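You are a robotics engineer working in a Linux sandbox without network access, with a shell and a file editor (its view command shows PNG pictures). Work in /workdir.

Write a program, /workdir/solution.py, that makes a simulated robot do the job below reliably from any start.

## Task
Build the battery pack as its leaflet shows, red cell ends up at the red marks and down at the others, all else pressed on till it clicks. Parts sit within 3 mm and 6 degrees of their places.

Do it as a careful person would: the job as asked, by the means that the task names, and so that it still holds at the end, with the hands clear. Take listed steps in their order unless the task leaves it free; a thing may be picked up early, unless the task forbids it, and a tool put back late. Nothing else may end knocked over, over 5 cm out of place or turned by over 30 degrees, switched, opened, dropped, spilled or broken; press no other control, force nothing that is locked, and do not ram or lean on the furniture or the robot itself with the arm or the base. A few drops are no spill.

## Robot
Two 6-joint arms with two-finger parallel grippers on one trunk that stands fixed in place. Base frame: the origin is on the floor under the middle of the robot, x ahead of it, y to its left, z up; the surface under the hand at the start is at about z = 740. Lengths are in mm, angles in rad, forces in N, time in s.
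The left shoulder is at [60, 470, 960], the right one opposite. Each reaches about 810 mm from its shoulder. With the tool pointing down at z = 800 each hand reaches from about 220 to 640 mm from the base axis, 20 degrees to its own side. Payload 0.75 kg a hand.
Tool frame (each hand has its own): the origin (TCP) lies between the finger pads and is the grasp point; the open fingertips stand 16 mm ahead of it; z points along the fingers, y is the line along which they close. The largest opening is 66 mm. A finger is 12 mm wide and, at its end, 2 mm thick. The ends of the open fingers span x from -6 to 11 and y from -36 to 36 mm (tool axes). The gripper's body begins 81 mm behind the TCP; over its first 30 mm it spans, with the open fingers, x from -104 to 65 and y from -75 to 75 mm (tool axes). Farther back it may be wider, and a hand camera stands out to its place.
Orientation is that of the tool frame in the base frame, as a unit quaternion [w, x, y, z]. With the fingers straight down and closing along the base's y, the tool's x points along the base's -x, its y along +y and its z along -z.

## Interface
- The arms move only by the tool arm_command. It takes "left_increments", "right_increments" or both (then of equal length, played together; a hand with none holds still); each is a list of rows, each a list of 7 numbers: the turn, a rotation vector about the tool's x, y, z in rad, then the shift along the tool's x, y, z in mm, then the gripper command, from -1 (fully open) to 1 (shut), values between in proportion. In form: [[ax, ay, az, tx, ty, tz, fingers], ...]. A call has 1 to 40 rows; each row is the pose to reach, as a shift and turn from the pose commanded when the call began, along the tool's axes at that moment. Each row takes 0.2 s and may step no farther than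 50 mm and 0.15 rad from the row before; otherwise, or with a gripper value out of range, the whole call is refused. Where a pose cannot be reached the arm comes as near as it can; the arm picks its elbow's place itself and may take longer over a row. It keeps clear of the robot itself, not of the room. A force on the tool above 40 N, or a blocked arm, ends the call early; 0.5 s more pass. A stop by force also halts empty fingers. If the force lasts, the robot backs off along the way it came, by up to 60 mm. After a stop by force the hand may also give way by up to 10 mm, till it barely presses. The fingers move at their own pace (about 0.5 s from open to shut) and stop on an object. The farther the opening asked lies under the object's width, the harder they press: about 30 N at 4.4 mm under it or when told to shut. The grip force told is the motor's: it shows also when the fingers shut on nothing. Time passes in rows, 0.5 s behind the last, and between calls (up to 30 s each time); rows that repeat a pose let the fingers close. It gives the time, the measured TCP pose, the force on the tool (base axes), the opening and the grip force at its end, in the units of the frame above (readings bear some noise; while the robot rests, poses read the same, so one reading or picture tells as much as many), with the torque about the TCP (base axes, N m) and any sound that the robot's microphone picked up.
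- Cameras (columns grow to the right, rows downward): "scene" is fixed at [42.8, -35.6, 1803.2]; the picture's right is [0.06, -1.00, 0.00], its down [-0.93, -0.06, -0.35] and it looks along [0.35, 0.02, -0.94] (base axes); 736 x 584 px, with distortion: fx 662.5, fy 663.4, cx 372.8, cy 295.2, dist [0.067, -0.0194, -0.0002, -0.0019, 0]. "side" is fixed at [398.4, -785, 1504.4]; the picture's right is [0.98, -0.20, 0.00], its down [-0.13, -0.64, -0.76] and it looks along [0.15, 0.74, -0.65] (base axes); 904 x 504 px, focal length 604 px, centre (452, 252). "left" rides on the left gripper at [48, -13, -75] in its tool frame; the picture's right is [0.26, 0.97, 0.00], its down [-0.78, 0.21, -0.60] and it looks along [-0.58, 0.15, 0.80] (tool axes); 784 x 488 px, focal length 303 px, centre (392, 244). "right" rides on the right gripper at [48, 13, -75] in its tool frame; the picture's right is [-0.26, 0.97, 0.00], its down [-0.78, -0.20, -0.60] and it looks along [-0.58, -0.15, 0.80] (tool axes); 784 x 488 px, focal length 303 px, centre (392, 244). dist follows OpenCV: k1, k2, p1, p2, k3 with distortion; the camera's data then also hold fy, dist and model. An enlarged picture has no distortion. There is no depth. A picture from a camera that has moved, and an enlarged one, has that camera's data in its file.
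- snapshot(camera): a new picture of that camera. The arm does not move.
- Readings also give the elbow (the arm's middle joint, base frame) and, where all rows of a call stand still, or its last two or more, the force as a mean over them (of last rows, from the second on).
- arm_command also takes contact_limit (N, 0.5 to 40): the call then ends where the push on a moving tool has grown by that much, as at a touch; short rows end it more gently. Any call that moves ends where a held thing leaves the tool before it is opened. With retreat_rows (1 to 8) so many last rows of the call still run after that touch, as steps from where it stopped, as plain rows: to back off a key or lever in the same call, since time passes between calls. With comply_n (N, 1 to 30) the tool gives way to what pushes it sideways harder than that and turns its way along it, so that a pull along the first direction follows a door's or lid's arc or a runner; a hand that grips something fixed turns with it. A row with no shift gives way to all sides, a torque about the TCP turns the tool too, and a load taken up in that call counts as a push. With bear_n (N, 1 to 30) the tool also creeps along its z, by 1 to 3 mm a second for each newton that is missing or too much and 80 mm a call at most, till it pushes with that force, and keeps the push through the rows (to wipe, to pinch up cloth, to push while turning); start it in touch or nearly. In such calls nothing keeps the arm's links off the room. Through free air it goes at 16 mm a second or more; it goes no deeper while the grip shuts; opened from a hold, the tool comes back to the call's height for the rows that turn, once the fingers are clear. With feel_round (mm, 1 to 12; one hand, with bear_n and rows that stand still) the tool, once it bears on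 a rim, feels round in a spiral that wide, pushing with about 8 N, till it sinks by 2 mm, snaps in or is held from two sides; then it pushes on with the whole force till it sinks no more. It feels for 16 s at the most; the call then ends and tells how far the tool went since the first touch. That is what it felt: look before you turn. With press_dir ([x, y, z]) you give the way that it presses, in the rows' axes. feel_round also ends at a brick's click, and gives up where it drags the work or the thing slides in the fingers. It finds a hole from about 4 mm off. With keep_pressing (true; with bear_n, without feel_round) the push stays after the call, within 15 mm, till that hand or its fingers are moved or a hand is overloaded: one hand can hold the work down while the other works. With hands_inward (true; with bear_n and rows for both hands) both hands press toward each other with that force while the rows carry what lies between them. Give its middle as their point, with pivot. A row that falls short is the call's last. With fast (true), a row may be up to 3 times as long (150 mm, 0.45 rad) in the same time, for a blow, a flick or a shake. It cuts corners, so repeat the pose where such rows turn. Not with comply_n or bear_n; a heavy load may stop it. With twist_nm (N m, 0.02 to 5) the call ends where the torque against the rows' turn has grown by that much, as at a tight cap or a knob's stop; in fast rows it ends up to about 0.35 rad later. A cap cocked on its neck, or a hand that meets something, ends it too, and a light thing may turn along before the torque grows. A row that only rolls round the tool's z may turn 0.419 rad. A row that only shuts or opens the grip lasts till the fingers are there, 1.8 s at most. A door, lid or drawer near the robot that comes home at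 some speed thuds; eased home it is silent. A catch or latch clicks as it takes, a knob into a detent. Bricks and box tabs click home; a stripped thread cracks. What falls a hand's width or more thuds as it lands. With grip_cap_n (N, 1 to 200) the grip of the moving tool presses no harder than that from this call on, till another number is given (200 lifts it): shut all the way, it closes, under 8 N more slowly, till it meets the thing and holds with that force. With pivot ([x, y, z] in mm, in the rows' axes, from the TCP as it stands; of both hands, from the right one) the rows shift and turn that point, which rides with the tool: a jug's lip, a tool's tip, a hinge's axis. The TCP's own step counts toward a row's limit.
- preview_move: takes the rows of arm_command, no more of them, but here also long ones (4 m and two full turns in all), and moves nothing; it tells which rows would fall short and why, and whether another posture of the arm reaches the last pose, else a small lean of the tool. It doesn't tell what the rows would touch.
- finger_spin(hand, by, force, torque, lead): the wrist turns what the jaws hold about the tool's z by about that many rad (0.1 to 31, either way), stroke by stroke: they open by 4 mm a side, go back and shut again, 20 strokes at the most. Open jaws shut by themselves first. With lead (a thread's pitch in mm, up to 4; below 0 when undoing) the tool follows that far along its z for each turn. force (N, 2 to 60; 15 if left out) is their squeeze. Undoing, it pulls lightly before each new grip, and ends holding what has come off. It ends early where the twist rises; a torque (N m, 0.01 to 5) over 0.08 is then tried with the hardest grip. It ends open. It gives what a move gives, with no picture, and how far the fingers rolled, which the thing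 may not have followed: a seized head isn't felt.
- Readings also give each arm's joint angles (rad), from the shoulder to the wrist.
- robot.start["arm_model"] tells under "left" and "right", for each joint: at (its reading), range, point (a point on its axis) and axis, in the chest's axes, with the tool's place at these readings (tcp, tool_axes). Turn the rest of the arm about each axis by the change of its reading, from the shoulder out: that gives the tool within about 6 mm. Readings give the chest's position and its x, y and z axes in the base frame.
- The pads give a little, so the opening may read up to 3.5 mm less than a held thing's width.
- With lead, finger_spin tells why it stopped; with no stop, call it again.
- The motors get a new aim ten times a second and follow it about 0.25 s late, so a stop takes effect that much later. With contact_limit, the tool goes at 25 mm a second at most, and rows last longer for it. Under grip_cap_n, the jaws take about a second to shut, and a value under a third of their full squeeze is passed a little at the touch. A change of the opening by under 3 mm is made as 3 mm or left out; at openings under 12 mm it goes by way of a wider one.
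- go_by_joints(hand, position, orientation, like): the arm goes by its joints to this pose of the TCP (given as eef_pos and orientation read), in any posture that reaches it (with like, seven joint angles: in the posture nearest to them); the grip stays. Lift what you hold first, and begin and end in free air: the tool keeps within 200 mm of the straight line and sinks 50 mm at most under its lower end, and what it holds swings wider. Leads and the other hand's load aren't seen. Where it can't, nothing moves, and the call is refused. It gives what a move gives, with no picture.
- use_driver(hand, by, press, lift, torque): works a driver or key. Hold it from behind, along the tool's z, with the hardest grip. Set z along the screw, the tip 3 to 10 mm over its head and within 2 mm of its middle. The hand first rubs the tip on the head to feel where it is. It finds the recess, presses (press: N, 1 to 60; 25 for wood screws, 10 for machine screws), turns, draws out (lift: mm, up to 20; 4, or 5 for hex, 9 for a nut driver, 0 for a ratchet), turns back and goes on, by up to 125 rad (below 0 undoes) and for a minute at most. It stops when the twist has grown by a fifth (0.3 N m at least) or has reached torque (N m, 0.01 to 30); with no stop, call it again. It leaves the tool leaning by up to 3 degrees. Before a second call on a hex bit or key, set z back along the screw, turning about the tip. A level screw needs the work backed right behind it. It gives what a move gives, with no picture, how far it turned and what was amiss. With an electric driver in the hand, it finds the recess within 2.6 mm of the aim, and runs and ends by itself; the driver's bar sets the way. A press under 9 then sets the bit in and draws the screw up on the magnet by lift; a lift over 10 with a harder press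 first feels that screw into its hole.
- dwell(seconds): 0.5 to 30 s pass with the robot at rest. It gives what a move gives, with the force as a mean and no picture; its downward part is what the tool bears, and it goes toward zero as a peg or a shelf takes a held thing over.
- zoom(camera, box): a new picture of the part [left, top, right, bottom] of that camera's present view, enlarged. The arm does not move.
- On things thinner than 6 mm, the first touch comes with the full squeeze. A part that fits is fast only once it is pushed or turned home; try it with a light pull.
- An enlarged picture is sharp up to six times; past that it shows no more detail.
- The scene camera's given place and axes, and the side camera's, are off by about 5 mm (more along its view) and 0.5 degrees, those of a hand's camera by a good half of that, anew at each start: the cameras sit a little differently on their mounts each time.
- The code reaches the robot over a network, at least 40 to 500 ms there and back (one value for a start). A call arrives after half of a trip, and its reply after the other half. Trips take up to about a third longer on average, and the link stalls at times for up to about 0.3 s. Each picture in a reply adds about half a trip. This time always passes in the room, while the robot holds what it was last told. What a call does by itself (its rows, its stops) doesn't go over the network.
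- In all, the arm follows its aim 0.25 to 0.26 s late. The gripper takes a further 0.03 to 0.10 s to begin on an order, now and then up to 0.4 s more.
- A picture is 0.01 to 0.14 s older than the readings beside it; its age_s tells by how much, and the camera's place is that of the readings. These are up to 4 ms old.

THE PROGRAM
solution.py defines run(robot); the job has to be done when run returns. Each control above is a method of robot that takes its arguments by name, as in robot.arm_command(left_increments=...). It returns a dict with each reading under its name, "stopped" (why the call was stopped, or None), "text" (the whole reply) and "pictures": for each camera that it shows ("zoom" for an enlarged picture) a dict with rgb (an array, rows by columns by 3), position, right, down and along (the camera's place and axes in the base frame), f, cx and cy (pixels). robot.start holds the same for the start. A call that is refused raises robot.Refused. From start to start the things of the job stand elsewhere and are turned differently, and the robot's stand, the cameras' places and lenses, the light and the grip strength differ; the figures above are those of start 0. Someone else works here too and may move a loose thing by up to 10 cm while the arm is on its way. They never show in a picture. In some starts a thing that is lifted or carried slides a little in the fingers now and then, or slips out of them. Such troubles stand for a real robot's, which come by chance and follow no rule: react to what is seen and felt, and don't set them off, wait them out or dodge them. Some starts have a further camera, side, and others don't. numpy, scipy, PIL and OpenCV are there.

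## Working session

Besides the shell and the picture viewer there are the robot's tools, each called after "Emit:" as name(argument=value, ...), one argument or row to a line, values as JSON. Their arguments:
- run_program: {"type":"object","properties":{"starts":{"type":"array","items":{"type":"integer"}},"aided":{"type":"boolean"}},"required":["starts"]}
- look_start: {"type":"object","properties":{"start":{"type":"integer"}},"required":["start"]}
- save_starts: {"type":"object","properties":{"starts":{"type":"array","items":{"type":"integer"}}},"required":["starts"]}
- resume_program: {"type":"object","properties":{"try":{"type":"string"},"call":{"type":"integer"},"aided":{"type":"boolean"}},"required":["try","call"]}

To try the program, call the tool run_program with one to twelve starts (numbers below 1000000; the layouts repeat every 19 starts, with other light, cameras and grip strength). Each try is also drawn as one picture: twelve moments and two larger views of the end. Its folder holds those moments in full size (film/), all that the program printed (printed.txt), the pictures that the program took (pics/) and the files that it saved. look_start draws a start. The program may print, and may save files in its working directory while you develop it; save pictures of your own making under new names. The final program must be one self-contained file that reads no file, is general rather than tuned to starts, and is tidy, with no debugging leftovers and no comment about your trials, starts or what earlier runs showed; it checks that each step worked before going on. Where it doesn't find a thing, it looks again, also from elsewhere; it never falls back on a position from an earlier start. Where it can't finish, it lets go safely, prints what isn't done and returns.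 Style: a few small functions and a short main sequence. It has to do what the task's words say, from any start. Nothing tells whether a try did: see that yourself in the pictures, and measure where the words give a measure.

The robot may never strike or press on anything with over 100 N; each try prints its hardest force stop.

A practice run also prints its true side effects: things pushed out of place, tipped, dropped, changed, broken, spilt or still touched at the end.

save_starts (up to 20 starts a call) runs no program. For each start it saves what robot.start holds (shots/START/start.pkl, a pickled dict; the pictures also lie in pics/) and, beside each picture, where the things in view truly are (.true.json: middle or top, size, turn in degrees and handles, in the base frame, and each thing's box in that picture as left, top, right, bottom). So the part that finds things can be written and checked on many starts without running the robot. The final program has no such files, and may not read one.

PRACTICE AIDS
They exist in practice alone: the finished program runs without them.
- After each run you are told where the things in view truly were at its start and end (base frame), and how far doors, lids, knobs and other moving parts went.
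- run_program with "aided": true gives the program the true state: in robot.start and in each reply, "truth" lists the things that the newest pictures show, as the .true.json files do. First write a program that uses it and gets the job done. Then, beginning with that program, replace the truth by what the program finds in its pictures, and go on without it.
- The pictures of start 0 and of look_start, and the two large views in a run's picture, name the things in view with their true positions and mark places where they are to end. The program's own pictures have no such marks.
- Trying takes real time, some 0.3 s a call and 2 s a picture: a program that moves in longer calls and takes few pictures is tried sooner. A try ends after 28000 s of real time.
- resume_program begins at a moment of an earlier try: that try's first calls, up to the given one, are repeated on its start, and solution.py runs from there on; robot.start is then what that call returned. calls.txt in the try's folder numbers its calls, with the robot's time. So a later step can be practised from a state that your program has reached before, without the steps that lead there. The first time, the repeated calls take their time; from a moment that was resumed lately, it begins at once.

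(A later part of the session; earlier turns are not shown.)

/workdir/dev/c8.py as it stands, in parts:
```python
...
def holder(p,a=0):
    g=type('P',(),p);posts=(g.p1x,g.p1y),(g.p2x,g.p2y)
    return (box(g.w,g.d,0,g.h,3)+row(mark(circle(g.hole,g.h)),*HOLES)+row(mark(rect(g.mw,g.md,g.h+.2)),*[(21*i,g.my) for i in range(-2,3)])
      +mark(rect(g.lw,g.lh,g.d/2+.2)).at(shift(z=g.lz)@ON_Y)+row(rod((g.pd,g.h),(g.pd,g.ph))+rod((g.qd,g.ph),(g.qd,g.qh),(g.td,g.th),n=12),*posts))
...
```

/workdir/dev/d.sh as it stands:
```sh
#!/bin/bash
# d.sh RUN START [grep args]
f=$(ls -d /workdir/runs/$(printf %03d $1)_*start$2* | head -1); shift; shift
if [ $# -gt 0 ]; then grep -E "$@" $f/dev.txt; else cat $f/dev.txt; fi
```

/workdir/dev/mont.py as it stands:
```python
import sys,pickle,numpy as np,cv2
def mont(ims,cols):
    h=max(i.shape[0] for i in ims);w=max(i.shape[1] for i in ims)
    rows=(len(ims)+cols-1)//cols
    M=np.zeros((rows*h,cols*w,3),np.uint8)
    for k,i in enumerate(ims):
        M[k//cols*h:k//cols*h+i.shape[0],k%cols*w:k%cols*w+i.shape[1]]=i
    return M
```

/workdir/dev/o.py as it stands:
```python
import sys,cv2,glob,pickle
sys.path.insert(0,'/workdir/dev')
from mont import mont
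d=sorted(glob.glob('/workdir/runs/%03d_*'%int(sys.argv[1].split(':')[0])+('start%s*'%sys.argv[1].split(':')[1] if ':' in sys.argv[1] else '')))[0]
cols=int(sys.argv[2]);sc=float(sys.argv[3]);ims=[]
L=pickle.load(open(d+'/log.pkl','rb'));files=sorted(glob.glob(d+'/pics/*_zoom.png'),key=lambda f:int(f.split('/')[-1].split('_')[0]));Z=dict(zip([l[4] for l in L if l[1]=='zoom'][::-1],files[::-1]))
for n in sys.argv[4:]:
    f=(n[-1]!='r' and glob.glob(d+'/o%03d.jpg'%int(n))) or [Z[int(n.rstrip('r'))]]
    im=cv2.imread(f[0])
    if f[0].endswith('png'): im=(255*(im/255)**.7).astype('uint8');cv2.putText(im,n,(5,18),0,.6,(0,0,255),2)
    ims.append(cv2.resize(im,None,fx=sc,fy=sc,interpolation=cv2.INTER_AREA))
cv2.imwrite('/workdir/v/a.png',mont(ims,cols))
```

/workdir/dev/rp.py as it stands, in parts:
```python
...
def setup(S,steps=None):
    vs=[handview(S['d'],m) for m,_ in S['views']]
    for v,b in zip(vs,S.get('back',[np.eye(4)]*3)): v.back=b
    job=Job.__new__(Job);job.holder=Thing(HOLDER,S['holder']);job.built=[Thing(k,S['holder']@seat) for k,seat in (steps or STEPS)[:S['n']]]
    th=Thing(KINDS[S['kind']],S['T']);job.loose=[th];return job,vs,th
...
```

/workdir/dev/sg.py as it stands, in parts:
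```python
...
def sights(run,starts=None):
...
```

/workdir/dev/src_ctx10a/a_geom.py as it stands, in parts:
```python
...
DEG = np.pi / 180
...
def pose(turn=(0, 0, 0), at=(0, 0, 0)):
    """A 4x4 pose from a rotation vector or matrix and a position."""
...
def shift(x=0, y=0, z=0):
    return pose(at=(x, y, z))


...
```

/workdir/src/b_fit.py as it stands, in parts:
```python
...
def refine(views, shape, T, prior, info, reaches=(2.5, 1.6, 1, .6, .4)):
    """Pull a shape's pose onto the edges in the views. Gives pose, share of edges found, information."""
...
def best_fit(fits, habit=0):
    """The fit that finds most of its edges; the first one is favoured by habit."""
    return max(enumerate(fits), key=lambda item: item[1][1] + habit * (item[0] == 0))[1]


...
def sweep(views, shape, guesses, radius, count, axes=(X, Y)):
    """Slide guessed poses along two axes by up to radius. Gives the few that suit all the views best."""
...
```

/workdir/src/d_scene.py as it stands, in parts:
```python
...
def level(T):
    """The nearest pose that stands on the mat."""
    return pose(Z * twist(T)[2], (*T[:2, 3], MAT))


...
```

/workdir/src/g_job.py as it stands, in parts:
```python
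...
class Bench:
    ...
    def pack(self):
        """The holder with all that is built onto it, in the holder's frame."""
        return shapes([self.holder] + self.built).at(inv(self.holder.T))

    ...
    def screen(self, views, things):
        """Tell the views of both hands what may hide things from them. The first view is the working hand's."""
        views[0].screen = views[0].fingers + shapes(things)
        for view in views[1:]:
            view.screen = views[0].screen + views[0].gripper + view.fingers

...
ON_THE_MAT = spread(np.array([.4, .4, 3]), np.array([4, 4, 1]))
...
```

```bash
cd /workdir && cat dev/u7.py dev/rp.py dev/head.py dev/x0.py | head -250
```

```text
from rp import *
run=int(sys.argv[1]);want=[tuple(map(int,a.split(':'))) for a in sys.argv[2:]];ims=[]
for S in sights(run,[w[0] for w in want]):
    if (S['s'],S['m']) not in want: continue
    job,vs,th=setup(S);q=job.sight(vs,th,*S['args']);ims+=pics(job,[vs[0],vs[-1]],th,.5)
    print(S['m'],'%.2f'%q,fmt(inv(job.holder.T)@th.T),fmt(inv(S['holder'])@job.holder.T),[(between(T0,v.T,apply(inv(T0),th.middle()))*[57,57,57,1,1,1]).round(1) for (m,T0),v in zip(S['views'][1:],vs[1:])])
show(ims,4)
from sg import *
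import lib
_V={}
def tools(d,state):
    L=pickle.load(open(d+'/log.pkl','rb'));S=pickle.load(open(state,'rb'));st=pickle.load(open('/workdir/shots/0/start.pkl','rb'));arms={};out={}
    link=Link(types.SimpleNamespace(start=st))
    for h,a in zip(('left','right'),S['arms']):
        arm=Arm(link,h);arm.__dict__.update(a);arms[h]=arm
    for n,name,k,r,m in L:
        if 'left_width' in r: link.reply=r
        if name=='zoom' and k['camera'] in arms: a=arms[k['camera']];out[m]=(a.tool(),a.width(),a,a.joints())
    return out
def handview(d,m):
    if d not in _V: _V[d]=tools(d,sorted(glob.glob(d+'/state*.pkl'))[0]),zooms(d)
    T,w,a,q=_V[d][0][m];f=_V[d][1][m];p=json.load(open(f[:-4]+'.json'));p['rgb']=cv2.imread(f)[:,:,::-1].copy()
    v=View(p,a.camera(p,q),lib.fingers(w).at(T));v.fingers=v.screen;v.gripper=GRIPPER.at(T);v.tool=T;v.m=m;return v
def setup(S,steps=None):
    vs=[handview(S['d'],m) for m,_ in S['views']]
    for v,b in zip(vs,S.get('back',[np.eye(4)]*3)): v.back=b
    job=Job.__new__(Job);job.holder=Thing(HOLDER,S['holder']);job.built=[Thing(k,S['holder']@seat) for k,seat in (steps or STEPS)[:S['n']]]
    th=Thing(KINDS[S['kind']],S['T']);job.loose=[th];return job,vs,th
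def pics(job,vs,th,sc=.6):
    base=job.base(th.kind);out=[]
    for v in vs:
        v.screen=v.screen+th.shape();a=draw(v,[(base.kind.shape,base.T)][:1],sc=1,gamma=.7);v.screen=v.fingers;keep=v.rgb;v.rgb=a[:,:,::-1]
        out.append(draw(v,[(NOTHING+th.kind.shape,v.back@th.T)]*2,gamma=1,sc=sc,text=str(v.m)));v.rgb=keep
    return out


# ================= dev
import pickle, time
LOG=[];NOW=[0];real_run=run
class Spy:
    def __init__(s,r,n=0): s.r=r;s.start=r.start;s.Refused=r.Refused;s.n=n;s.m=0
    def __getattr__(s,name):
        def f(**k):
            s.m+=1
            try: r=getattr(s.r,name)(**k)
            except s.Refused as e: LOG.append((s.n,'refused '+name,k,dict(text=str(e)),s.m));log('refused',name,str(e)[:100]);raise
            s.n+=1;LOG.append((s.n,name,k,{a:b for a,b in r.items() if a!='pictures'},s.m));NOW[0]=r.get('t',NOW[0])
            if r.get('stopped') or 'out of reach' in r['text']: log('!! stopped',name,r.get('stopped'),'reach'*('out of reach' in r['text']))
            if 'heard:' in r['text']: log('   heard',r['text'].partition('heard:')[2].split('\n')[0][:50])
            return r
        return f
np.set_printoptions(suppress=True,linewidth=200,precision=1)
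def fmt(T): v=twist(T);return '%s %s'%((v[:3]/DEG).round(1),v[3:].round(1))
def desc(T): return 'lean%.0f head%.0f cam%s tiltY%.0f'%(np.degrees(np.arccos(-T[2,2])),np.degrees(np.arctan2(T[1,2],T[0,2])),'up' if T[2,0]>.2 else 'dn' if T[2,0]<-.2 else 'side',np.degrees(np.arcsin(T[2,1])))
KINDS={k.name:k for k in(HOLDER,LID,BOARD,CELL,BLOCK,FUSE,GAUGE,BUTTON)}
def save(job,plan=None):
    pk=lambda ts:[(t.kind.name,t.T) for t in ts]
    d=dict(n=job.robot.n,arms=[{k:v for k,v in a.__dict__.items() if k in('errors','opening','aim','mount')} for a in job.arms],holder=job.holder.T,built=pk(job.built),loose=pk(job.loose),
       correction=job.correction,site=job.site)
    if plan: d['plan']=dict(plan.__dict__,arm=job.arms.index(plan.arm),thing=job.things().index(plan.thing))
    else: d['survey']={k:getattr(job.survey,k) for k in('ground','fixed','table')}
    pickle.dump(d,open('state%d.pkl'%d['n'],'wb'))
def load(robot,path):
    import types
    d=pickle.load(open(path,'rb'));robot.n=d['n'];job=Job.__new__(Job);job.robot=robot;job.arms=[];job.failed=[];job.doubts=[];job.stands=NOTHING
    st=pickle.load(open('/workdir/shots/0/start.pkl','rb'))
    job.link=Link(types.SimpleNamespace(start=st));job.link.robot=robot
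    for h,a in zip(('left','right'),d['arms']):
        arm=Arm(job.link,h);arm.__dict__.update(a);job.arms.append(arm)
    r=robot.start if 'left_width' in robot.start else robot.r.dwell(seconds=.5)
    if r is not robot.start: robot.n+=1
    job.link.reply=r
    up=lambda ts:[Thing(KINDS[n],T) for n,T in ts]
    job.holder=Thing(HOLDER,d['holder']);job.built=up(d['built']);job.loose=up(d['loose']);job.correction=d['correction'];job.site=d.get('site',d['holder']);job.survey=types.SimpleNamespace(**d['survey'])
    return job
def dev_main(robot): real_run(robot)
def run(robot):
    robot=Spy(robot)
    try: dev_main(robot)
    except Exception:
        import traceback;t=traceback.format_exc();log(t);print(t.strip().split('\n')[-1][:150])
    finally: pickle.dump(LOG,open('log.pkl','wb'))
def overlay(view,items,text=''):
    im=(255*(view.rgb[:,:,::-1]/255)**.7).astype(np.uint8).copy();keep=view.screen
    for k,(shape,T,screen) in enumerate(items):
        view.screen=keep if screen is None else screen
        _,uv,n,l=view.edges(shape,T);t=n@[[0,-1],[1,0]]*l[:,None]*.2
        for a,b in zip(uv-t,uv+t): cv2.line(im,tuple((a*16).astype(int)),tuple((b*16).astype(int)),[(255,0,255),(0,255,0),(255,255,0)][k%3],1,cv2.LINE_AA,4)
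    view.screen=keep;cv2.putText(im,'%d %s'%(view.m,text),(5,18),0,.6,(0,0,255),2);cv2.imwrite('o%03d.jpg'%view.m,im)
def log(*a):
    with open('dev.txt','a') as f: f.write(' '.join(map(str,(LOG[-1][0] if LOG else '','%ds'%NOW[0],*a)))+'\n')
def wrap(cls,name,after,before=None):
    f=getattr(cls,name)
    def g(*a,**k):
        n0=len(LOG);b=before(*a,**k) if before else None
        try: r=f(*a,**k)
        except Setback as e: log(name,'SETBACK',e);raise
        after(r,b if before else len(LOG)-n0,*a,**k);return r
    setattr(cls,name,g)
def _take(p,n,job,*a): log('TAKEN',p.thing.kind.name,p.arm.hand,'final' if p.final else 'relay','%.1f'%p.score,'w',p.width,p.arm.width(),desc(p.start@p.grip),p.start[:3,3].round(),'->',desc(p.end@p.grip),p.end[:3,3].round(),'tip',apply(p.grip,TIP));save(job,p)
wrap(Job,'take',_take)
def _look(r,n,arm,*a): r.m=LOG[-1][4]
wrap(Arm,'look',_look)
wrap(Arm,'sink',lambda r,n,arm,miss,point,drop,rough:open('sink.txt','a').write('%s %s %s drop %.1f %s F %s %s\n'%(LOG[-1][0],miss[:3]/DEG,miss[3:],drop,'R'*bool(rough),arm.read('ft_force'),arm.link.reply.get('heard',''))))
wrap(Arm,'lower',lambda r,n,arm,T,point=TIP,*a,**k:log('   lower',n,arm.miss(T,point)[:3]/DEG,arm.miss(T,point)[3:],arm.read('ft_force')))
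def _press(r,n,arm,T,point,pace):
    ls=[l[3] for l in LOG[len(LOG)-n:] if 't' in l[3]];p=np.array(ls[-1][arm.hand+'_eef_pos'])
    log('   press',n,'F',max(l[arm.hand+'_ft_force'][2] for l in ls),'miss',arm.miss(T,point)[:3]/DEG,arm.miss(T,point)[3:])
    open('sink.txt','a').write('%s press '%LOG[-1][0]+' '.join('%s%.0f'%(np.array(l[arm.hand+'_eef_pos'])-p,l[arm.hand+'_ft_force'][2]) for l in ls)+'\n')
wrap(Arm,'press',_press)
def _locate(r,T,job,thing,view): log('  locate',thing.kind.name,'q%.2f'%r,thing.middle(),'moved',between(T,thing.T,thing.kind.middle)*[57,57,57,1,1,1],[view.m]);overlay(view,[(thing.kind.shape,thing.T,None)],'locate')
wrap(Job,'locate',_locate,lambda job,thing,view:thing.T)
def _sight(r,b,job,views,thing,*a):
    base=job.base(thing.kind)
    log('  sight q%.2f'%r,'part',between(b[0],thing.T,thing.kind.middle)*[57,57,57,1,1,1],'pack',between(b[1],job.holder.T,HOLDER.middle)*[57,57,57,1,1,1],[v.m for v in views])
    pickle.dump(dict(views=[(v.m,T) for v,T in zip(views,b[2])],hands=[(a.tool(),a.width()) for a in job.arms],holder=b[1],kind=thing.kind.name,T=b[0],args=a,n=len(job.built),back=[v.back for v in views],after=(thing.T,job.holder.T,[v.T for v in views])),open('sight%d.pkl'%views[0].m,'wb'))
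    for v in views: overlay(v,[(thing.kind.shape,v.back@thing.T,v.screen+base.shape()),(base.kind.shape,base.T,v.screen+thing.shape())],'sight')
wrap(Job,'sight',_sight,lambda job,views,thing,*a:(thing.T,job.holder.T,[v.T for v in views]))
wrap(Job,'inspect',lambda r,n,job,arm,thing,seat,*a:log('  inspect',fmt(inv(job.holder.T@seat)@thing.T)))
wrap(Job,'push_home',lambda r,n,job,thing:log('  PUSHED',r.hand,desc(r.tool())))
wrap(Job,'confirm',lambda r,n,job,arm,thing,*a:log('BUILT',len(job.built),thing.kind.name))
wrap(Job,'lay_down',lambda r,n,job,p:log('LAID',p.thing.kind.name,p.thing.middle()))
def _stock(r,n,job): log('STOCK holder',fmt(job.holder.T),*['%s%s'%(t.kind.name[:2],t.middle().round().astype(int)) for t in job.loose]);save(job)
wrap(Job,'take_stock',_stock)
_cal=calibrate
def calibrate(arms,holder,heights):
    try: _cal(arms,holder,heights)
    except Setback as e: log('calibrate SETBACK',e);raise
    log('CALIBRATED',*[a.errors*np.r_[[57.3]*9,1,1,1] for a in arms],fmt(holder.T))
wrap(Job,'search_by_hand',lambda r,n,job:log('SEARCHED',[job.missing(k) for k in PARTS]),lambda job:log('SEARCH',[job.missing(k) for k in PARTS]))
wrap(Job,'find_plugs',lambda r,T,job,view,lid:log('  plugs',(job.holder.T-T)[:2,3],'lid',fmt(inv(job.holder.T@STEPS[-3][1])@lid.T)),lambda job,view,lid:job.holder.T)
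for _n in('insert','fit','put_away','clear_the_back','get_ready'): wrap(Job,_n,lambda *a,**k:0)
```

```bash
cd /workdir && bash d.sh 033 99 | cut -c1-220 | head -150
```

```text
ls: cannot access '/workdir/runs/027_*start99*': No such file or directory
cat: /dev.txt: No such file or directory
```

```bash
cd /workdir/dev && cat d.sh; ls ../runs | tail -30; cat sg.py lib.py
```

```text
#!/bin/bash
# d.sh RUN START [grep args]
f=$(ls -d /workdir/runs/$(printf %03d $1)_*start$2* | head -1); shift; shift
if [ $# -gt 0 ]; then grep -E "$@" $f/dev.txt; else cat $f/dev.txt; fi
028_start50
028_start56
029_start32
029_start35
029_start50
029_start56
030_start38
030_start39
030_start41
030_start47
031_start43
031_start51
031_start57
031_start65
032_start58
032_start59
032_start61
032_start63
032_start66
032_start68
032_start70
032_start76
033_start60
033_start67
033_start71
033_start72
033_start80
033_start82
033_start89
033_start99
from opt import *
def sights(run,starts=None):
    out=[]
    for d in sorted(glob.glob('/workdir/runs/%03d_*'%run)):
        s=int(d.split('start')[1].split('_')[0])
        if starts and s not in starts: continue
        Zs=zooms(d);states={int(f.split('state')[1][:-4]):f for f in glob.glob(d+'/state*.pkl')};L=pickle.load(open(d+'/log.pkl','rb'));n_of={l[4]:l[0] for l in L}
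        for f in sorted(glob.glob(d+'/sight*.pkl'),key=lambda f:int(f.split('sight')[1][:-4])):
            S=pickle.load(open(f,'rb'));S['d']=d;S['s']=s;S['m']=S['views'][0][0];S['files']=[Zs[m] for m,_ in S['views']]
            S['state']=states[max(n for n in states if n<=n_of[S['m']])];out.append(S)
    return out
def load_views(S,after=True):
    vs=[]
    for f,(m,T0),T1 in zip(S['files'],S['views'],S['after'][2]):
        p=json.load(open(f[:-4]+'.json'));p['rgb']=cv2.imread(f)[:,:,::-1].copy();v=View(p,T1 if after else T0);v.m=m;vs.append(v)
    return vs
def hands(S): return sum((lib.fingers(w).at(T) for T,w in S['hands']),NOTHING)
def built(S,H): return [Thing(k,H@seat) for k,seat in STEPS[:S['n']]]
def items_for(Ss,kind,as_base=False):
    items=[];poses={}
    for S in Ss:
        H=S['after'][1];things=[Thing(HOLDER,H)]+built(S,H)+[Thing(KINDS[S['kind']],S['after'][0])]
        mine=[t for t in (things if as_base else things[-1:]) if t.kind is kind]
        if not mine: continue
        for v in load_views(S):
            v.screen=hands(S)+shapes(t for t in things if t is not mine[-1]);items.append(dict(view=v,arg=0,key=(S['s'],S['m'])))
        poses[S['s'],S['m']]=mine[-1].T
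    return items,poses
def G(p): return type('P',(),p)
def crops(items,poses,s,idx,r=130,sc=1.5,cols=5):
    show([draw(items[i]['view'],[(s,poses[items[i]['key']])],sc=sc,crop=(apply(poses[items[i]['key']],s.corners().mean(0)),r),text=str(items[i]['view'].m)) for i in idx],cols)
import sys,glob,json,pickle,time
sys.path.insert(0,'/workdir/dev')
from mont import mont
for _f in sorted(glob.glob('/workdir/src/*.py')): exec(compile(open(_f).read(),_f,'exec'))
np.set_printoptions(suppress=True,linewidth=200,precision=2)
def rundir(n): return sorted(glob.glob('/workdir/runs/%03d_*'%n))[0]
def pic(run,n):
    f=glob.glob(rundir(run)+'/pics/%03d_*.png'%n)[0];p=json.load(open(f[:-4]+'.json'));p['rgb']=cv2.imread(f)[:,:,::-1].copy();return p
def draw(view,items,gamma=.7,text='',sc=1,crop=None):
    im=(255*(view.rgb[:,:,::-1]/255)**gamma).astype(np.uint8).copy()
    if sc!=1: im=cv2.resize(im,None,fx=sc,fy=sc,interpolation=cv2.INTER_CUBIC if sc>1 else cv2.INTER_AREA)
    for k,(shape,T) in enumerate(items):
        _,uv,n,l=view.edges(shape,T);t=n@[[0,-1],[1,0]]*l[:,None]*.25
        for a,b in zip(uv-t,uv+t): cv2.line(im,tuple((((a+.5)*sc-.5)*16).astype(int)),tuple((((b+.5)*sc-.5)*16).astype(int)),[(255,0,255),(0,255,0),(255,255,0),(0,0,255)][k%4],1,cv2.LINE_AA,4)
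    if crop is not None:
        u,v=(view.project(crop[0])*sc).astype(int);r=crop[1];im=np.pad(im,((r,r),(r,r),(0,0)));u=np.clip(u,0,im.shape[1]-2*r);v=np.clip(v,0,im.shape[0]-2*r);im=im[v:v+2*r,u:u+2*r].copy()
    cv2.putText(im,text,(5,18),0,.55,(0,0,255),2)
    return im
def show(ims,cols,name='a'): cv2.imwrite('/workdir/v/%s.png'%name,mont(ims,cols))
def fmt(T): v=twist(T);return '%s %s'%((v[:3]/DEG).round(1),v[3:].round(1))
def rdir(n,s=None): return sorted(glob.glob('/workdir/runs/%03d_*%s'%(n,'' if s is None else 'start%d*'%s)))[0]
def rpic(d,n):
    f=glob.glob(d+'/pics/%03d_*.png'%n)[0];p=json.load(open(f[:-4]+'.json'));p['rgb']=cv2.imread(f)[:,:,::-1].copy();return p
KINDS={k.name:k for k in(HOLDER,LID,BOARD,CELL,BLOCK,FUSE,GAUGE,BUTTON)}
import types
def runviews(d,state):
    """calibrated hand views of a run: {picture number: View}"""
    L=pickle.load(open(d+'/log.pkl','rb'));S=pickle.load(open(state,'rb'));st=pickle.load(open('/workdir/shots/0/start.pkl','rb'));arms={}
    link=Link(types.SimpleNamespace(start=st))
    for h,a in zip(('left','right'),S['arms']):
        arm=Arm(link,h);arm.__dict__.update(a);arms[h]=arm
    out={};files=sorted(glob.glob(d+'/pics/*_zoom.png'),key=lambda f:int(f.split('/')[-1].split('_')[0]))[-sum(l[1]=='zoom' for l in L):];files=dict(zip([l[4] for l in L if l[1]=='zoom'],files))
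    for n,name,k,r,m in L:
        if 'left_width' in r: link.reply=r
        if name=='zoom' and k['camera'] in arms:
            a=arms[k['camera']];p=rpic(d,int(files[m].split('/')[-1].split('_')[0]));v=View(p,a.camera(p,a.joints()),fingers(a.width()).at(a.tool()));v.fingers=v.screen;v.gripper=GRIPPER.at(a.tool());v.tool=v.T@inv(a.mount@untwist(a.errors[6:]));v.hand=a.hand;v.m=m;out[m]=v
    return out
def zooms(d):
    L=pickle.load(open(d+'/log.pkl','rb'));files=sorted(glob.glob(d+'/pics/*_zoom.png'),key=lambda f:int(f.split('/')[-1].split('_')[0]));ms=[l[4] for l in L if l[1]=='zoom'];return dict(zip(ms[::-1],files[::-1]))
```

```bash
cd /workdir/dev && bash d.sh 33 99 'TAKEN|LAID|sight|BUILT|SETBACK|STOCK|stopped' | cut -c1-200 | head -70
```

```text
90 92s STOCK holder [  0.    0.  -89.9] [510.  -29.7 751. ] li[ 544 -290  775] bo[ 465 -219  765] ce[457 206 784] ce[495 138 784] ce[553 138 784] ce[395 111 783] ce[553 233 784] ce[517 189 783] ce[554
111 138s TAKEN holder right relay 4.8 w 54 53.6 lean30 head90 camup tiltY-0 [510. -30. 751.] -> lean30 head120 camup tiltY-0 [386. -88. 751.] tip [-1.3  0.  27.2]
131 160s LAID holder [387.  -87.5 789.1]
152 188s TAKEN cell left relay 5.1 w 18.4 16.9 lean15 head1 camup tiltY0 [553. 138. 783.] -> lean15 head-165 camup tiltY-0 [362.  44. 784.] tip [ 0.   0.3 14.4]
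173 210s LAID cell [361.9  44.2 783.5]
190 233s !! stopped arm_command stopped in row 9 (left hand): the held thing left the tool; the commanded pose is now the measured one 
190 233s take SETBACK the cell is not in the fingers
190 233s clear_the_back SETBACK the cell is not in the fingers
206 239s STOCK holder [  0.   0. -60.] [387.  -87.5 751. ] li[ 544 -290  775] bo[ 465 -219  765] ce[457 206 784] ce[395 111 783] ce[553 233 784] ce[517 189 783] ce[361  44 784] ce[495 138 784] ce[533 
219 276s take SETBACK the fuse is not in the fingers
219 276s clear_the_back SETBACK the fuse is not in the fingers
237 284s STOCK holder [  0.   0. -60.] [387.  -87.5 751. ] li[ 544 -290  775] bo[ 465 -219  765] ce[457 206 784] ce[395 111 783] ce[553 233 784] ce[517 189 783] ce[361  44 784] ce[495 138 784] ce[533 
256 317s TAKEN holder right final 6.8 w 54 53.4 lean30 head120 camup tiltY-0 [387. -88. 751.] -> lean30 head90 camup tiltY-0 [510. -30. 751.] tip [-3.   0.  28.4]
276 338s LAID holder [512.  -28.7 789.1]
295 361s TAKEN cell right final 7.0 w 18.4 16.7 lean30 head102 camdn tiltY-0 [361.  44. 783.] -> lean30 head45 camdn tiltY-0 [501.  13. 788.] tip [ 0.  -2.9 16.3]
301 366s   sight q0.70 part [ 0.3 -0.7  0.6 -2.3 -1.3  1.2] pack [-0.2  0.3 -1.  -0.8  0.4 -0. ] [301, 300]
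307 372s   sight q0.56 part [-0.2  0.2  2.1  0.2 -0.2 -0.8] pack [-0.1 -0.1 -0.2 -0.2 -0.2  0.2] [307, 306]
323 388s   sight q0.81 part [-0.   0.2 -0.3 -0.8  1.   1.3] pack [ 0.3  0.1  0.2 -0.5  0.7  0.3] [323, 322]
323 388s BUILT 1 cell
344 413s TAKEN cell left final 5.5 w 18.4 16.9 lean38 head-93 camup tiltY-0 [553. 233. 783.] -> lean38 head-76 camup tiltY-0 [521.  14. 788.] tip [-0.  -3.  18.1]
352 420s   sight q0.76 part [ 7.   0.9  0.6 -0.2  4.2  1.5] pack [ 0.1  0.  -0.2  1.6  0.3  0. ] [352, 351]
358 426s   sight q0.72 part [ 0.   0.  -0.4  0.2  0.3  0.1] pack [ 0.1  0.  -0.   0.1  0.4 -0. ] [358, 357]
371 438s   sight q0.80 part [-0.3 -0.3 -1.5 -0.2  0.1  1.1] pack [-0.2 -0.1  0.1 -0.3  0.1  0.5] [371, 370]
371 438s BUILT 2 cell
390 461s TAKEN cell right final 6.9 w 18.4 16.7 lean38 head45 camdn tiltY-0 [395. 111. 783.] -> lean38 head14 camdn tiltY-0 [501. -27. 788.] tip [-0.  -2.7 18.1]
398 469s   sight q0.57 part [ 0.4 -0.7  1.3 -2.1 -0.   1.9] pack [-0.   0.1  0.1 -0.8  0.1  0. ] [398, 397]
404 474s   sight q0.67 part [-0.2 -0.3  1.5  0.  -0.3 -0.1] pack [-0.1 -0.1 -0.1  0.   0.1  0.1] [404, 403]
424 494s   sight q0.78 part [-0.   0.1  0.2  0.3  1.   0.6] pack [ 0.1  0.2 -0.3  0.   0.5 -0.1] [424, 423]
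424 494s BUILT 3 cell
445 517s TAKEN cell left final 5.4 w 18.4 16.9 lean37 head76 camup tiltY0 [457. 206. 783.] -> lean38 head-61 camup tiltY-0 [521. -27. 788.] tip [-0.  -3.2 15.4]
453 527s   sight q0.76 part [-0.2  0.2 -1.2  0.   0.9  0.3] pack [-0.1  0.1  0.   1.1 -0.1 -0. ] [454, 453]
458 532s   sight q0.73 part [ 0.   0.1  0.4  0.1  0.6 -0.7] pack [ 0.   0.1 -0.  -0.   0.5 -0.8] [459, 458]
472 545s   sight q0.82 part [ 0.2 -0.4  1.7 -0.1 -0.2  2.1] pack [-0.1 -0.2 -0.  -0.4  0.   1.2] [473, 472]
472 545s BUILT 4 cell
492 570s TAKEN cell left final 6.4 w 18.4 16.9 lean37 head-114 camdn tiltY1 [495. 138. 783.] -> lean38 head-61 camdn tiltY-0 [500. -68. 788.] tip [ 0.  -3.1 17.2]
499 577s   sight q0.73 part [1.3 0.1 1.9 0.5 0.8 0.3] pack [ 0.   0.   0.   0.2 -0.4 -0.9] [500, 499]
505 583s   sight q0.73 part [-0.2  0.1  0.8 -0.4 -0.4 -0.2] pack [ 0.  -0.1  0.  -0.3 -0.2 -0. ] [506, 505]
519 597s   sight q0.77 part [-0.1  0.1 -1.8  0.3  0.9  1.4] pack [-0.   0.1 -0.1 -0.1  0.6  0.7] [520, 519]
519 597s BUILT 5 cell
539 620s TAKEN cell left final 4.7 w 18.4 16.9 lean53 head16 camup tiltY0 [517. 189. 783.] -> lean53 head-76 camup tiltY0 [521. -68. 788.] tip [-0.  -3.3 18. ]
547 630s   sight q0.76 part [ 1.4  0.3 -0.1 -0.   1.9  0.5] pack [-0.1  0.3 -2.7 -1.1  5.  -0.2] [549, 548]
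551 634s   sight q0.75 part [-0.3  0.1 -0.6  0.1 -0.  -0.2] pack [ 0.  -0.3  0.1  0.1  0.2 -0.5] [553, 552]
565 648s   sight q0.79 part [-0.2 -0.1 -1.5  0.   0.3  1.7] pack [0.1 0.4 0.1 0.2 0.4 0.8] [567, 566]
565 648s BUILT 6 cell
586 673s TAKEN cell left final 5.6 w 18.4 16.9 lean29 head-140 camdn tiltY-0 [494. 281. 784.] -> lean30 head-34 camdn tiltY0 [501.   1. 788.] tip [  0.    2.3 -16.5]
594 682s   sight q0.00 part [-0. -0. -0.  0.  0.  0.] pack [ 0. -0. -0.  0.  0.  0.] [596, 595]
599 688s   sight q0.00 part [-0.  0. -0.  0.  0.  0.] pack [ 0. -0. -0.  0.  0.  0.] [601, 597, 600]
599 688s insert SETBACK the cell is not seen over its place
599 688s fit SETBACK the cell is not seen over its place
623 716s LAID cell [494.4 280.5 783.5]
638 719s STOCK holder [ -0.  -0. -94.] [508.9 -42.1 751. ] li[ 544 -290  775] bo[ 465 -219  765] ce[533 116 760] ce[554 281 783] ce[554 185 783] ce[494 280 783] te[432 -54 765] fu[640  28 745] ga[427 
656 746s TAKEN cell left final 5.5 w 18.4 16.9 lean29 head-127 camup tiltY-0 [494. 280. 784.] -> lean30 head-34 camup tiltY-0 [500. -20. 788.] tip [ -0.   -2.9 -17. ]
664 756s   sight q0.78 part [-1.   0.4  1.7  0.7  0.2  0.6] pack [-0.  -0.2  0.1 -0.1  0.1 -0.3] [667, 666]
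670 762s   sight q0.77 part [ 0.2 -0.2 -1.   0.2 -0.1 -0.2] pack [ 0.  -0.   0.  -0.  -0.   0.1] [673, 672]
684 776s   sight q0.78 part [-0.2  0.6 -0.4 -0.3  0.4 -0. ] pack [-0.3  0.1 -0.1 -0.3  0.1 -0.8] [687, 686]
684 776s BUILT 7 cell
705 803s TAKEN cell left final 5.4 w 18.4 16.9 lean37 head-97 camup tiltY-1 [554. 281. 784.] -> lean38 head-64 camup tiltY-0 [520. -22. 787.] tip [  0.    3.6 -16.2]
713 811s   sight q0.75 part [-0.9 -0.1  0.7  0.9 -0.2 -0.2] pack [-0.   0.2 -0.   0.4  0.5 -0.3] [716, 715]
719 816s   sight q0.74 part [ 0.1  0.4 -0.4 -0.2 -0.1 -0.2] pack [ 0.1 -0.1  0.  -0.1 -0.2 -0. ] [722, 721]
732 829s   sight q0.81 part [-0.3 -0.5 -1.1 -0.5  0.3  1.4] pack [-0.2  0.   0.1 -0.7  0.1  0.6] [735, 734]
732 829s BUILT 8 cell
756 855s TAKEN cell left final 5.2 w 18.4 16.9 lean38 head-88 camup tiltY-1 [554. 185. 783.] -> lean38 head-34 camup tiltY0 [496. -62. 788.] tip [ -0.    3.2 -16.3]
765 866s   sight q0.70 part [-0.2  0.7  1.9  0.3  0.4  1.6] pack [-0.2 -0.2 -0.   0.  -0.1 -0.6] [770, 769]
769 870s   sight q0.71 part [ 0.3 -0.6  0.   0.7  0.  -0.5] pack [ 0.1  0.   0.1 -0.   0.2  0.1] [774, 773]
786 886s   sight q0.75 part [-0.2  0.4  0.2  0.1 -0.1  1.3] pack [-0.1  0.2 -0.1  0.   0.   0.3] [791, 790]
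786 886s BUILT 9 cell
807 910s TAKEN cell left relay 3.3 w 18.4 16.7 lean22 head-3 camup tiltY-0 [533. 116. 760.] -> lean23 head30 camup tiltY0 [362.  56. 760.] tip [-0.  -5.5  1.1]
828 932s LAID cell [364.6  52.4 760.2]
838 943s take SETBACK the cell is gone
838 943s fit SETBACK the cell is gone
```

```bash
cd /workdir && python dev/o.py 33:99 3 .6 519 520 549 548 567 566 && ls runs/033_start99 | head -20 && cat dev/qs.py
```

```text
calls.txt
dev.txt
film
film.png
log.pkl
o095.jpg
o1001.jpg
o1002.jpg
o1008.jpg
o1009.jpg
o1014.jpg
o1017.jpg
o1018.jpg
o1023.jpg
o1026.jpg
o1027.jpg
o1033.jpg
o1036.jpg
o1037.jpg
o1042.jpg
import sys,glob,re,collections,numpy as np
Q=collections.defaultdict(list)
for run in sys.argv[1:]:
  for f in sorted(glob.glob('/workdir/runs/%03d_*/dev.txt'%int(run))):
    k=None
    for l in open(f):
        m=re.search(r'TAKEN (\w+)',l)
        if m:k=m.group(1)
        m=re.search(r'sight q([\d.]+).*(\[[\d, ]+\])$',l)
        if m:Q[k].append((float(m.group(1)),f.split('start')[1][:-8],m.group(2)))
for k,v in Q.items():
    v.sort();print(k,len(v),np.percentile([a[0] for a in v],[10,50,90]).round(2),' '.join('%.2f:%s:%s'%a for a in v[:7] if a[0]<.55))
```

View /workdir/v/a.png

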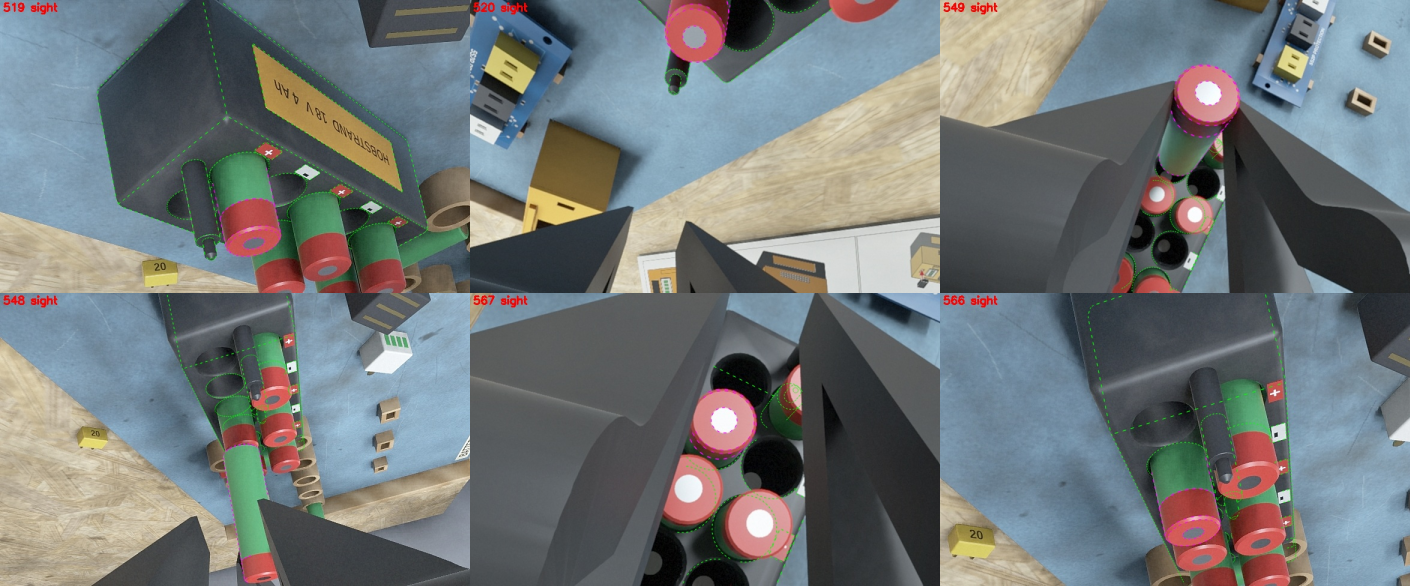

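```bash
cd /workdir/dev && cat > w1.py <<'E'
from rp import *
run=int(sys.argv[1]);starts=list(map(int,sys.argv[2].split(',')));every=int(sys.argv[3])
for i,S in enumerate(sights(run,starts)):
    if i%every and S['m'] not in (549,553,567): continue
    job,vs,th=setup(S);job.screen(vs,job.loose);pack=job.pack();T=job.holder.T;t=time.time()
    guesses=[T]+sweep(vs,pack,[level(T)@pose(Z*a*DEG) for a in range(-6,7,2)],15,2)
    found,q,_=best_fit((refine(vs,pack,G,level(G),ON_THE_MAT) for G in guesses),.08);t1=time.time()
    al=[refine(vs,pack,found@shift(x),level(found@shift(x)),ON_THE_MAT)[1] for x in(-42,-21,21,42)]
    print(S['s'],S['m'],S['kind'][:4],S['n'],'%.2f'%q,np.round(al,2),'%.1f %.1f'%(t1-t,time.time()-t1),flush=True)
E
(OMP_NUM_THREADS=1 timeout 500 python w1.py 33 99 3 > /tmp/a.txt 2>&1 & OMP_NUM_THREADS=1 timeout 500 python w1.py 33 89 2 > /tmp/b.txt 2>&1; wait); cat /tmp/a.txt /tmp/b.txt
```

```text
99 301 cell 0 0.62 [0.35 0.41 0.43 0.38] 0.3 0.2
99 352 cell 1 0.65 [0.31 0.42 0.53 0.45] 0.3 0.2
99 398 cell 2 0.58 [0.27 0.28 0.31 0.26] 0.4 0.2
99 454 cell 3 0.60 [0.41 0.4  0.4  0.33] 0.4 0.3
99 500 cell 4 0.63 [0.36 0.33 0.29 0.29] 0.4 0.3
99 549 cell 5 0.36 [0.29 0.43 0.54 0.34] 0.5 0.4
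99 553 cell 5 0.38 [0.32 0.47 0.55 0.35] 0.5 0.4
99 567 cell 5 0.35 [0.29 0.51 0.58 0.36] 0.4 0.3
99 596 cell 6 0.29 [0.18 0.38 0.52 0.31] 0.7 0.6
99 673 cell 6 0.53 [0.4  0.34 0.32 0.31] 0.7 0.6
99 722 cell 7 0.51 [0.38 0.35 0.34 0.33] 0.7 0.5
99 774 cell 8 0.47 [0.27 0.34 0.28 0.22] 0.9 0.7
99 893 cell 9 0.56 [0.5  0.44 0.42 0.44] 0.8 0.7
99 922 cell 9 0.58 [0.47 0.4  0.4  0.43] 1.3 1.1
99 1009 cell 9 0.49 [0.32 0.35 0.34 0.34] 0.7 0.6
99 1037 cell 9 0.56 [0.42 0.4  0.39 0.38] 1.0 0.9
99 1121 cell 9 0.59 [0.61 0.49 0.42 0.39] 0.5 0.4
99 1148 cell 9 0.61 [0.52 0.44 0.41 0.42] 0.9 0.8
99 1233 cell 9 0.54 [0.35 0.33 0.34 0.33] 1.0 0.8
99 1262 cell 9 0.58 [0.41 0.38 0.38 0.38] 1.4 1.1
99 1348 cell 9 0.60 [0.46 0.42 0.41 0.42] 0.9 0.7
99 1377 cell 9 0.54 [0.42 0.37 0.36 0.37] 1.3 1.0
99 1461 cell 9 0.54 [0.42 0.37 0.37 0.4 ] 1.0 0.7
99 1490 cell 9 0.61 [0.49 0.43 0.43 0.44] 1.3 1.0
99 1577 cell 9 0.63 [0.39 0.38 0.39 0.39] 0.9 0.8
99 1607 cell 9 0.60 [0.42 0.39 0.4  0.4 ] 1.3 1.1
89 123 cell 0 0.72 [0.4  0.49 0.56 0.45] 0.2 0.2
89 137 cell 0 0.69 [0.4  0.48 0.55 0.48] 0.2 0.2
89 183 cell 1 0.70 [0.36 0.48 0.57 0.5 ] 0.3 0.2
89 203 cell 1 0.57 [0.36 0.41 0.47 0.38] 0.2 0.2
89 240 cell 2 0.55 [0.32 0.34 0.34 0.33] 0.4 0.3
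89 288 cell 3 0.68 [0.44 0.32 0.27 0.32] 0.3 0.2
89 307 cell 3 0.54 [0.35 0.26 0.23 0.38] 0.3 0.2
89 342 cell 4 0.49 [0.31 0.27 0.23 0.29] 0.5 0.4
89 386 cell 5 0.56 [0.42 0.34 0.31 0.36] 0.5 0.4
89 407 cell 5 0.59 [0.38 0.33 0.3  0.36] 0.4 0.3
89 440 cell 6 0.48 [0.31 0.24 0.23 0.35] 0.7 0.5
89 459 cell 6 0.58 [0.55 0.26 0.26 0.57] 0.6 0.4
89 494 cell 7 0.63 [0.44 0.27 0.27 0.43] 0.6 0.5
89 538 cell 8 0.51 [0.29 0.3  0.29 0.28] 0.8 0.7
89 557 cell 8 0.47 [0.34 0.34 0.3  0.35] 0.8 0.6
89 592 cell 9 0.44 [0.41 0.34 0.27 0.3 ] 0.9 0.7
89 635 boar 10 0.56 [0.34 0.36 0.35 0.32] 1.5 1.2
89 657 boar 10 0.60 [0.24 0.34 0.37 0.25] 1.0 0.9
89 689 fuse 11 0.70 [0.36 0.43 0.47 0.39] 0.9 0.7
89 729 fuse 11 0.72 [0.36 0.42 0.47 0.36] 0.9 0.7
89 763 term 12 0.60 [0.32 0.45 0.43 0.33] 0.8 0.7
89 790 term 12 0.54 [0.34 0.41 0.45 0.35] 0.8 0.7
89 823 gaug 13 0.65 [0.22 0.28 0.29 0.26] 0.9 0.7
89 847 gaug 13 0.72 [0.37 0.34 0.33 0.3 ] 0.8 0.7
89 891 lid 14 0.51 [0.33 0.39 0.4  0.33] 2.6 2.2
89 918 lid 14 0.68 [0.22 0.29 0.36 0.22] 1.7 1.5
89 961 butt 15 0.66 [0.25 0.32 0.44 0.41] 0.6 0.6
89 974 butt 15 0.66 [0.28 0.36 0.47 0.41] 0.7 0.6
89 1015 butt 16 0.52 [0.29 0.28 0.26 0.2 ] 1.3 1.0
89 1029 butt 16 0.48 [0.25 0.28 0.28 0.26] 1.3 1.1
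```

```bash
cd /workdir/dev && cat > w2.py <<'E'
from rp import *
import rp
run=int(sys.argv[1]);starts=list(map(int,sys.argv[2].split(',')))
for s in starts:
  out=[]
  for i,S in enumerate(sights(run,[s])):
    job,vs,th=setup(S);job.screen(vs,job.loose);pack=job.pack();T=job.holder.T
    found,q,_=refine(vs,pack,T,level(T),ON_THE_MAT)
    out.append((round(q,2),S['m'],S['kind'][:4],S['n'],len(vs)))
  out.sort();print(s,len(out),np.median([o[0] for o in out]),' '.join('%.2f:%d:%s%d/%d'%o for o in out[:6]),flush=True)
E
(OMP_NUM_THREADS=1 timeout 550 python w2.py 33 80,89,60,67,71,82 > /tmp/a.txt 2>&1 & OMP_NUM_THREADS=1 timeout 550 python w2.py 32 76,58,59,66,68 > /tmp/b.txt 2>&1; wait); cat /tmp/a.txt /tmp/b.txt
```

```text
80 60 0.57 0.27:751:cell5/2 0.37:885:cell8/2 0.38:483:cell2/2 0.39:897:cell8/2 0.41:881:cell8/2 0.42:688:cell4/2
89 60 0.575 0.32:203:cell1/2 0.33:435:cell6/2 0.44:592:cell9/2 0.46:407:cell5/2 0.47:557:cell8/2 0.48:440:cell6/2
60 63 0.56 0.43:402:cell5/2 0.46:1057:lid14/3 0.47:358:cell4/2 0.47:1157:butt15/3 0.48:580:cell8/2 0.49:701:boar10/2
67 60 0.62 0.44:632:cell6/2 0.45:745:cell8/2 0.47:730:cell8/2 0.48:724:cell8/2 0.49:538:cell4/2 0.49:845:boar10/2
71 70 0.55 0.37:1323:butt15/2 0.43:1313:butt15/2 0.45:1396:butt16/2 0.45:1401:butt16/2 0.46:1195:lid14/3 0.46:1264:lid14/2
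82 63 0.57 0.24:462:cell2/2 0.25:699:cell5/2 0.33:1167:gaug13/2 0.35:1189:gaug13/2 0.42:587:cell4/2 0.44:1175:gaug13/2
76 62 0.57 0.27:471:cell3/2 0.34:449:cell3/2 0.41:478:cell3/3 0.43:261:cell0/2 0.43:455:cell3/2 0.46:541:cell4/3
58 68 0.6 0.20:554:cell5/2 0.38:360:cell1/2 0.46:440:cell3/2 0.47:455:cell3/2 0.47:1252:lid14/2 0.49:714:cell8/2
59 58 0.59 0.48:677:cell8/2 0.49:775:boar10/2 0.50:660:cell8/2 0.51:473:cell4/2 0.51:581:cell6/2 0.51:664:cell8/2
66 57 0.64 0.28:221:cell1/2 0.50:387:cell4/2 0.52:371:cell4/2 0.52:1188:butt16/2 0.54:1100:butt15/2 0.54:1222:butt16/2
68 59 0.61 0.34:552:cell5/2 0.49:717:cell8/2 0.50:604:cell6/2 0.50:619:cell6/2 0.51:700:cell8/2 0.52:598:cell6/2
```

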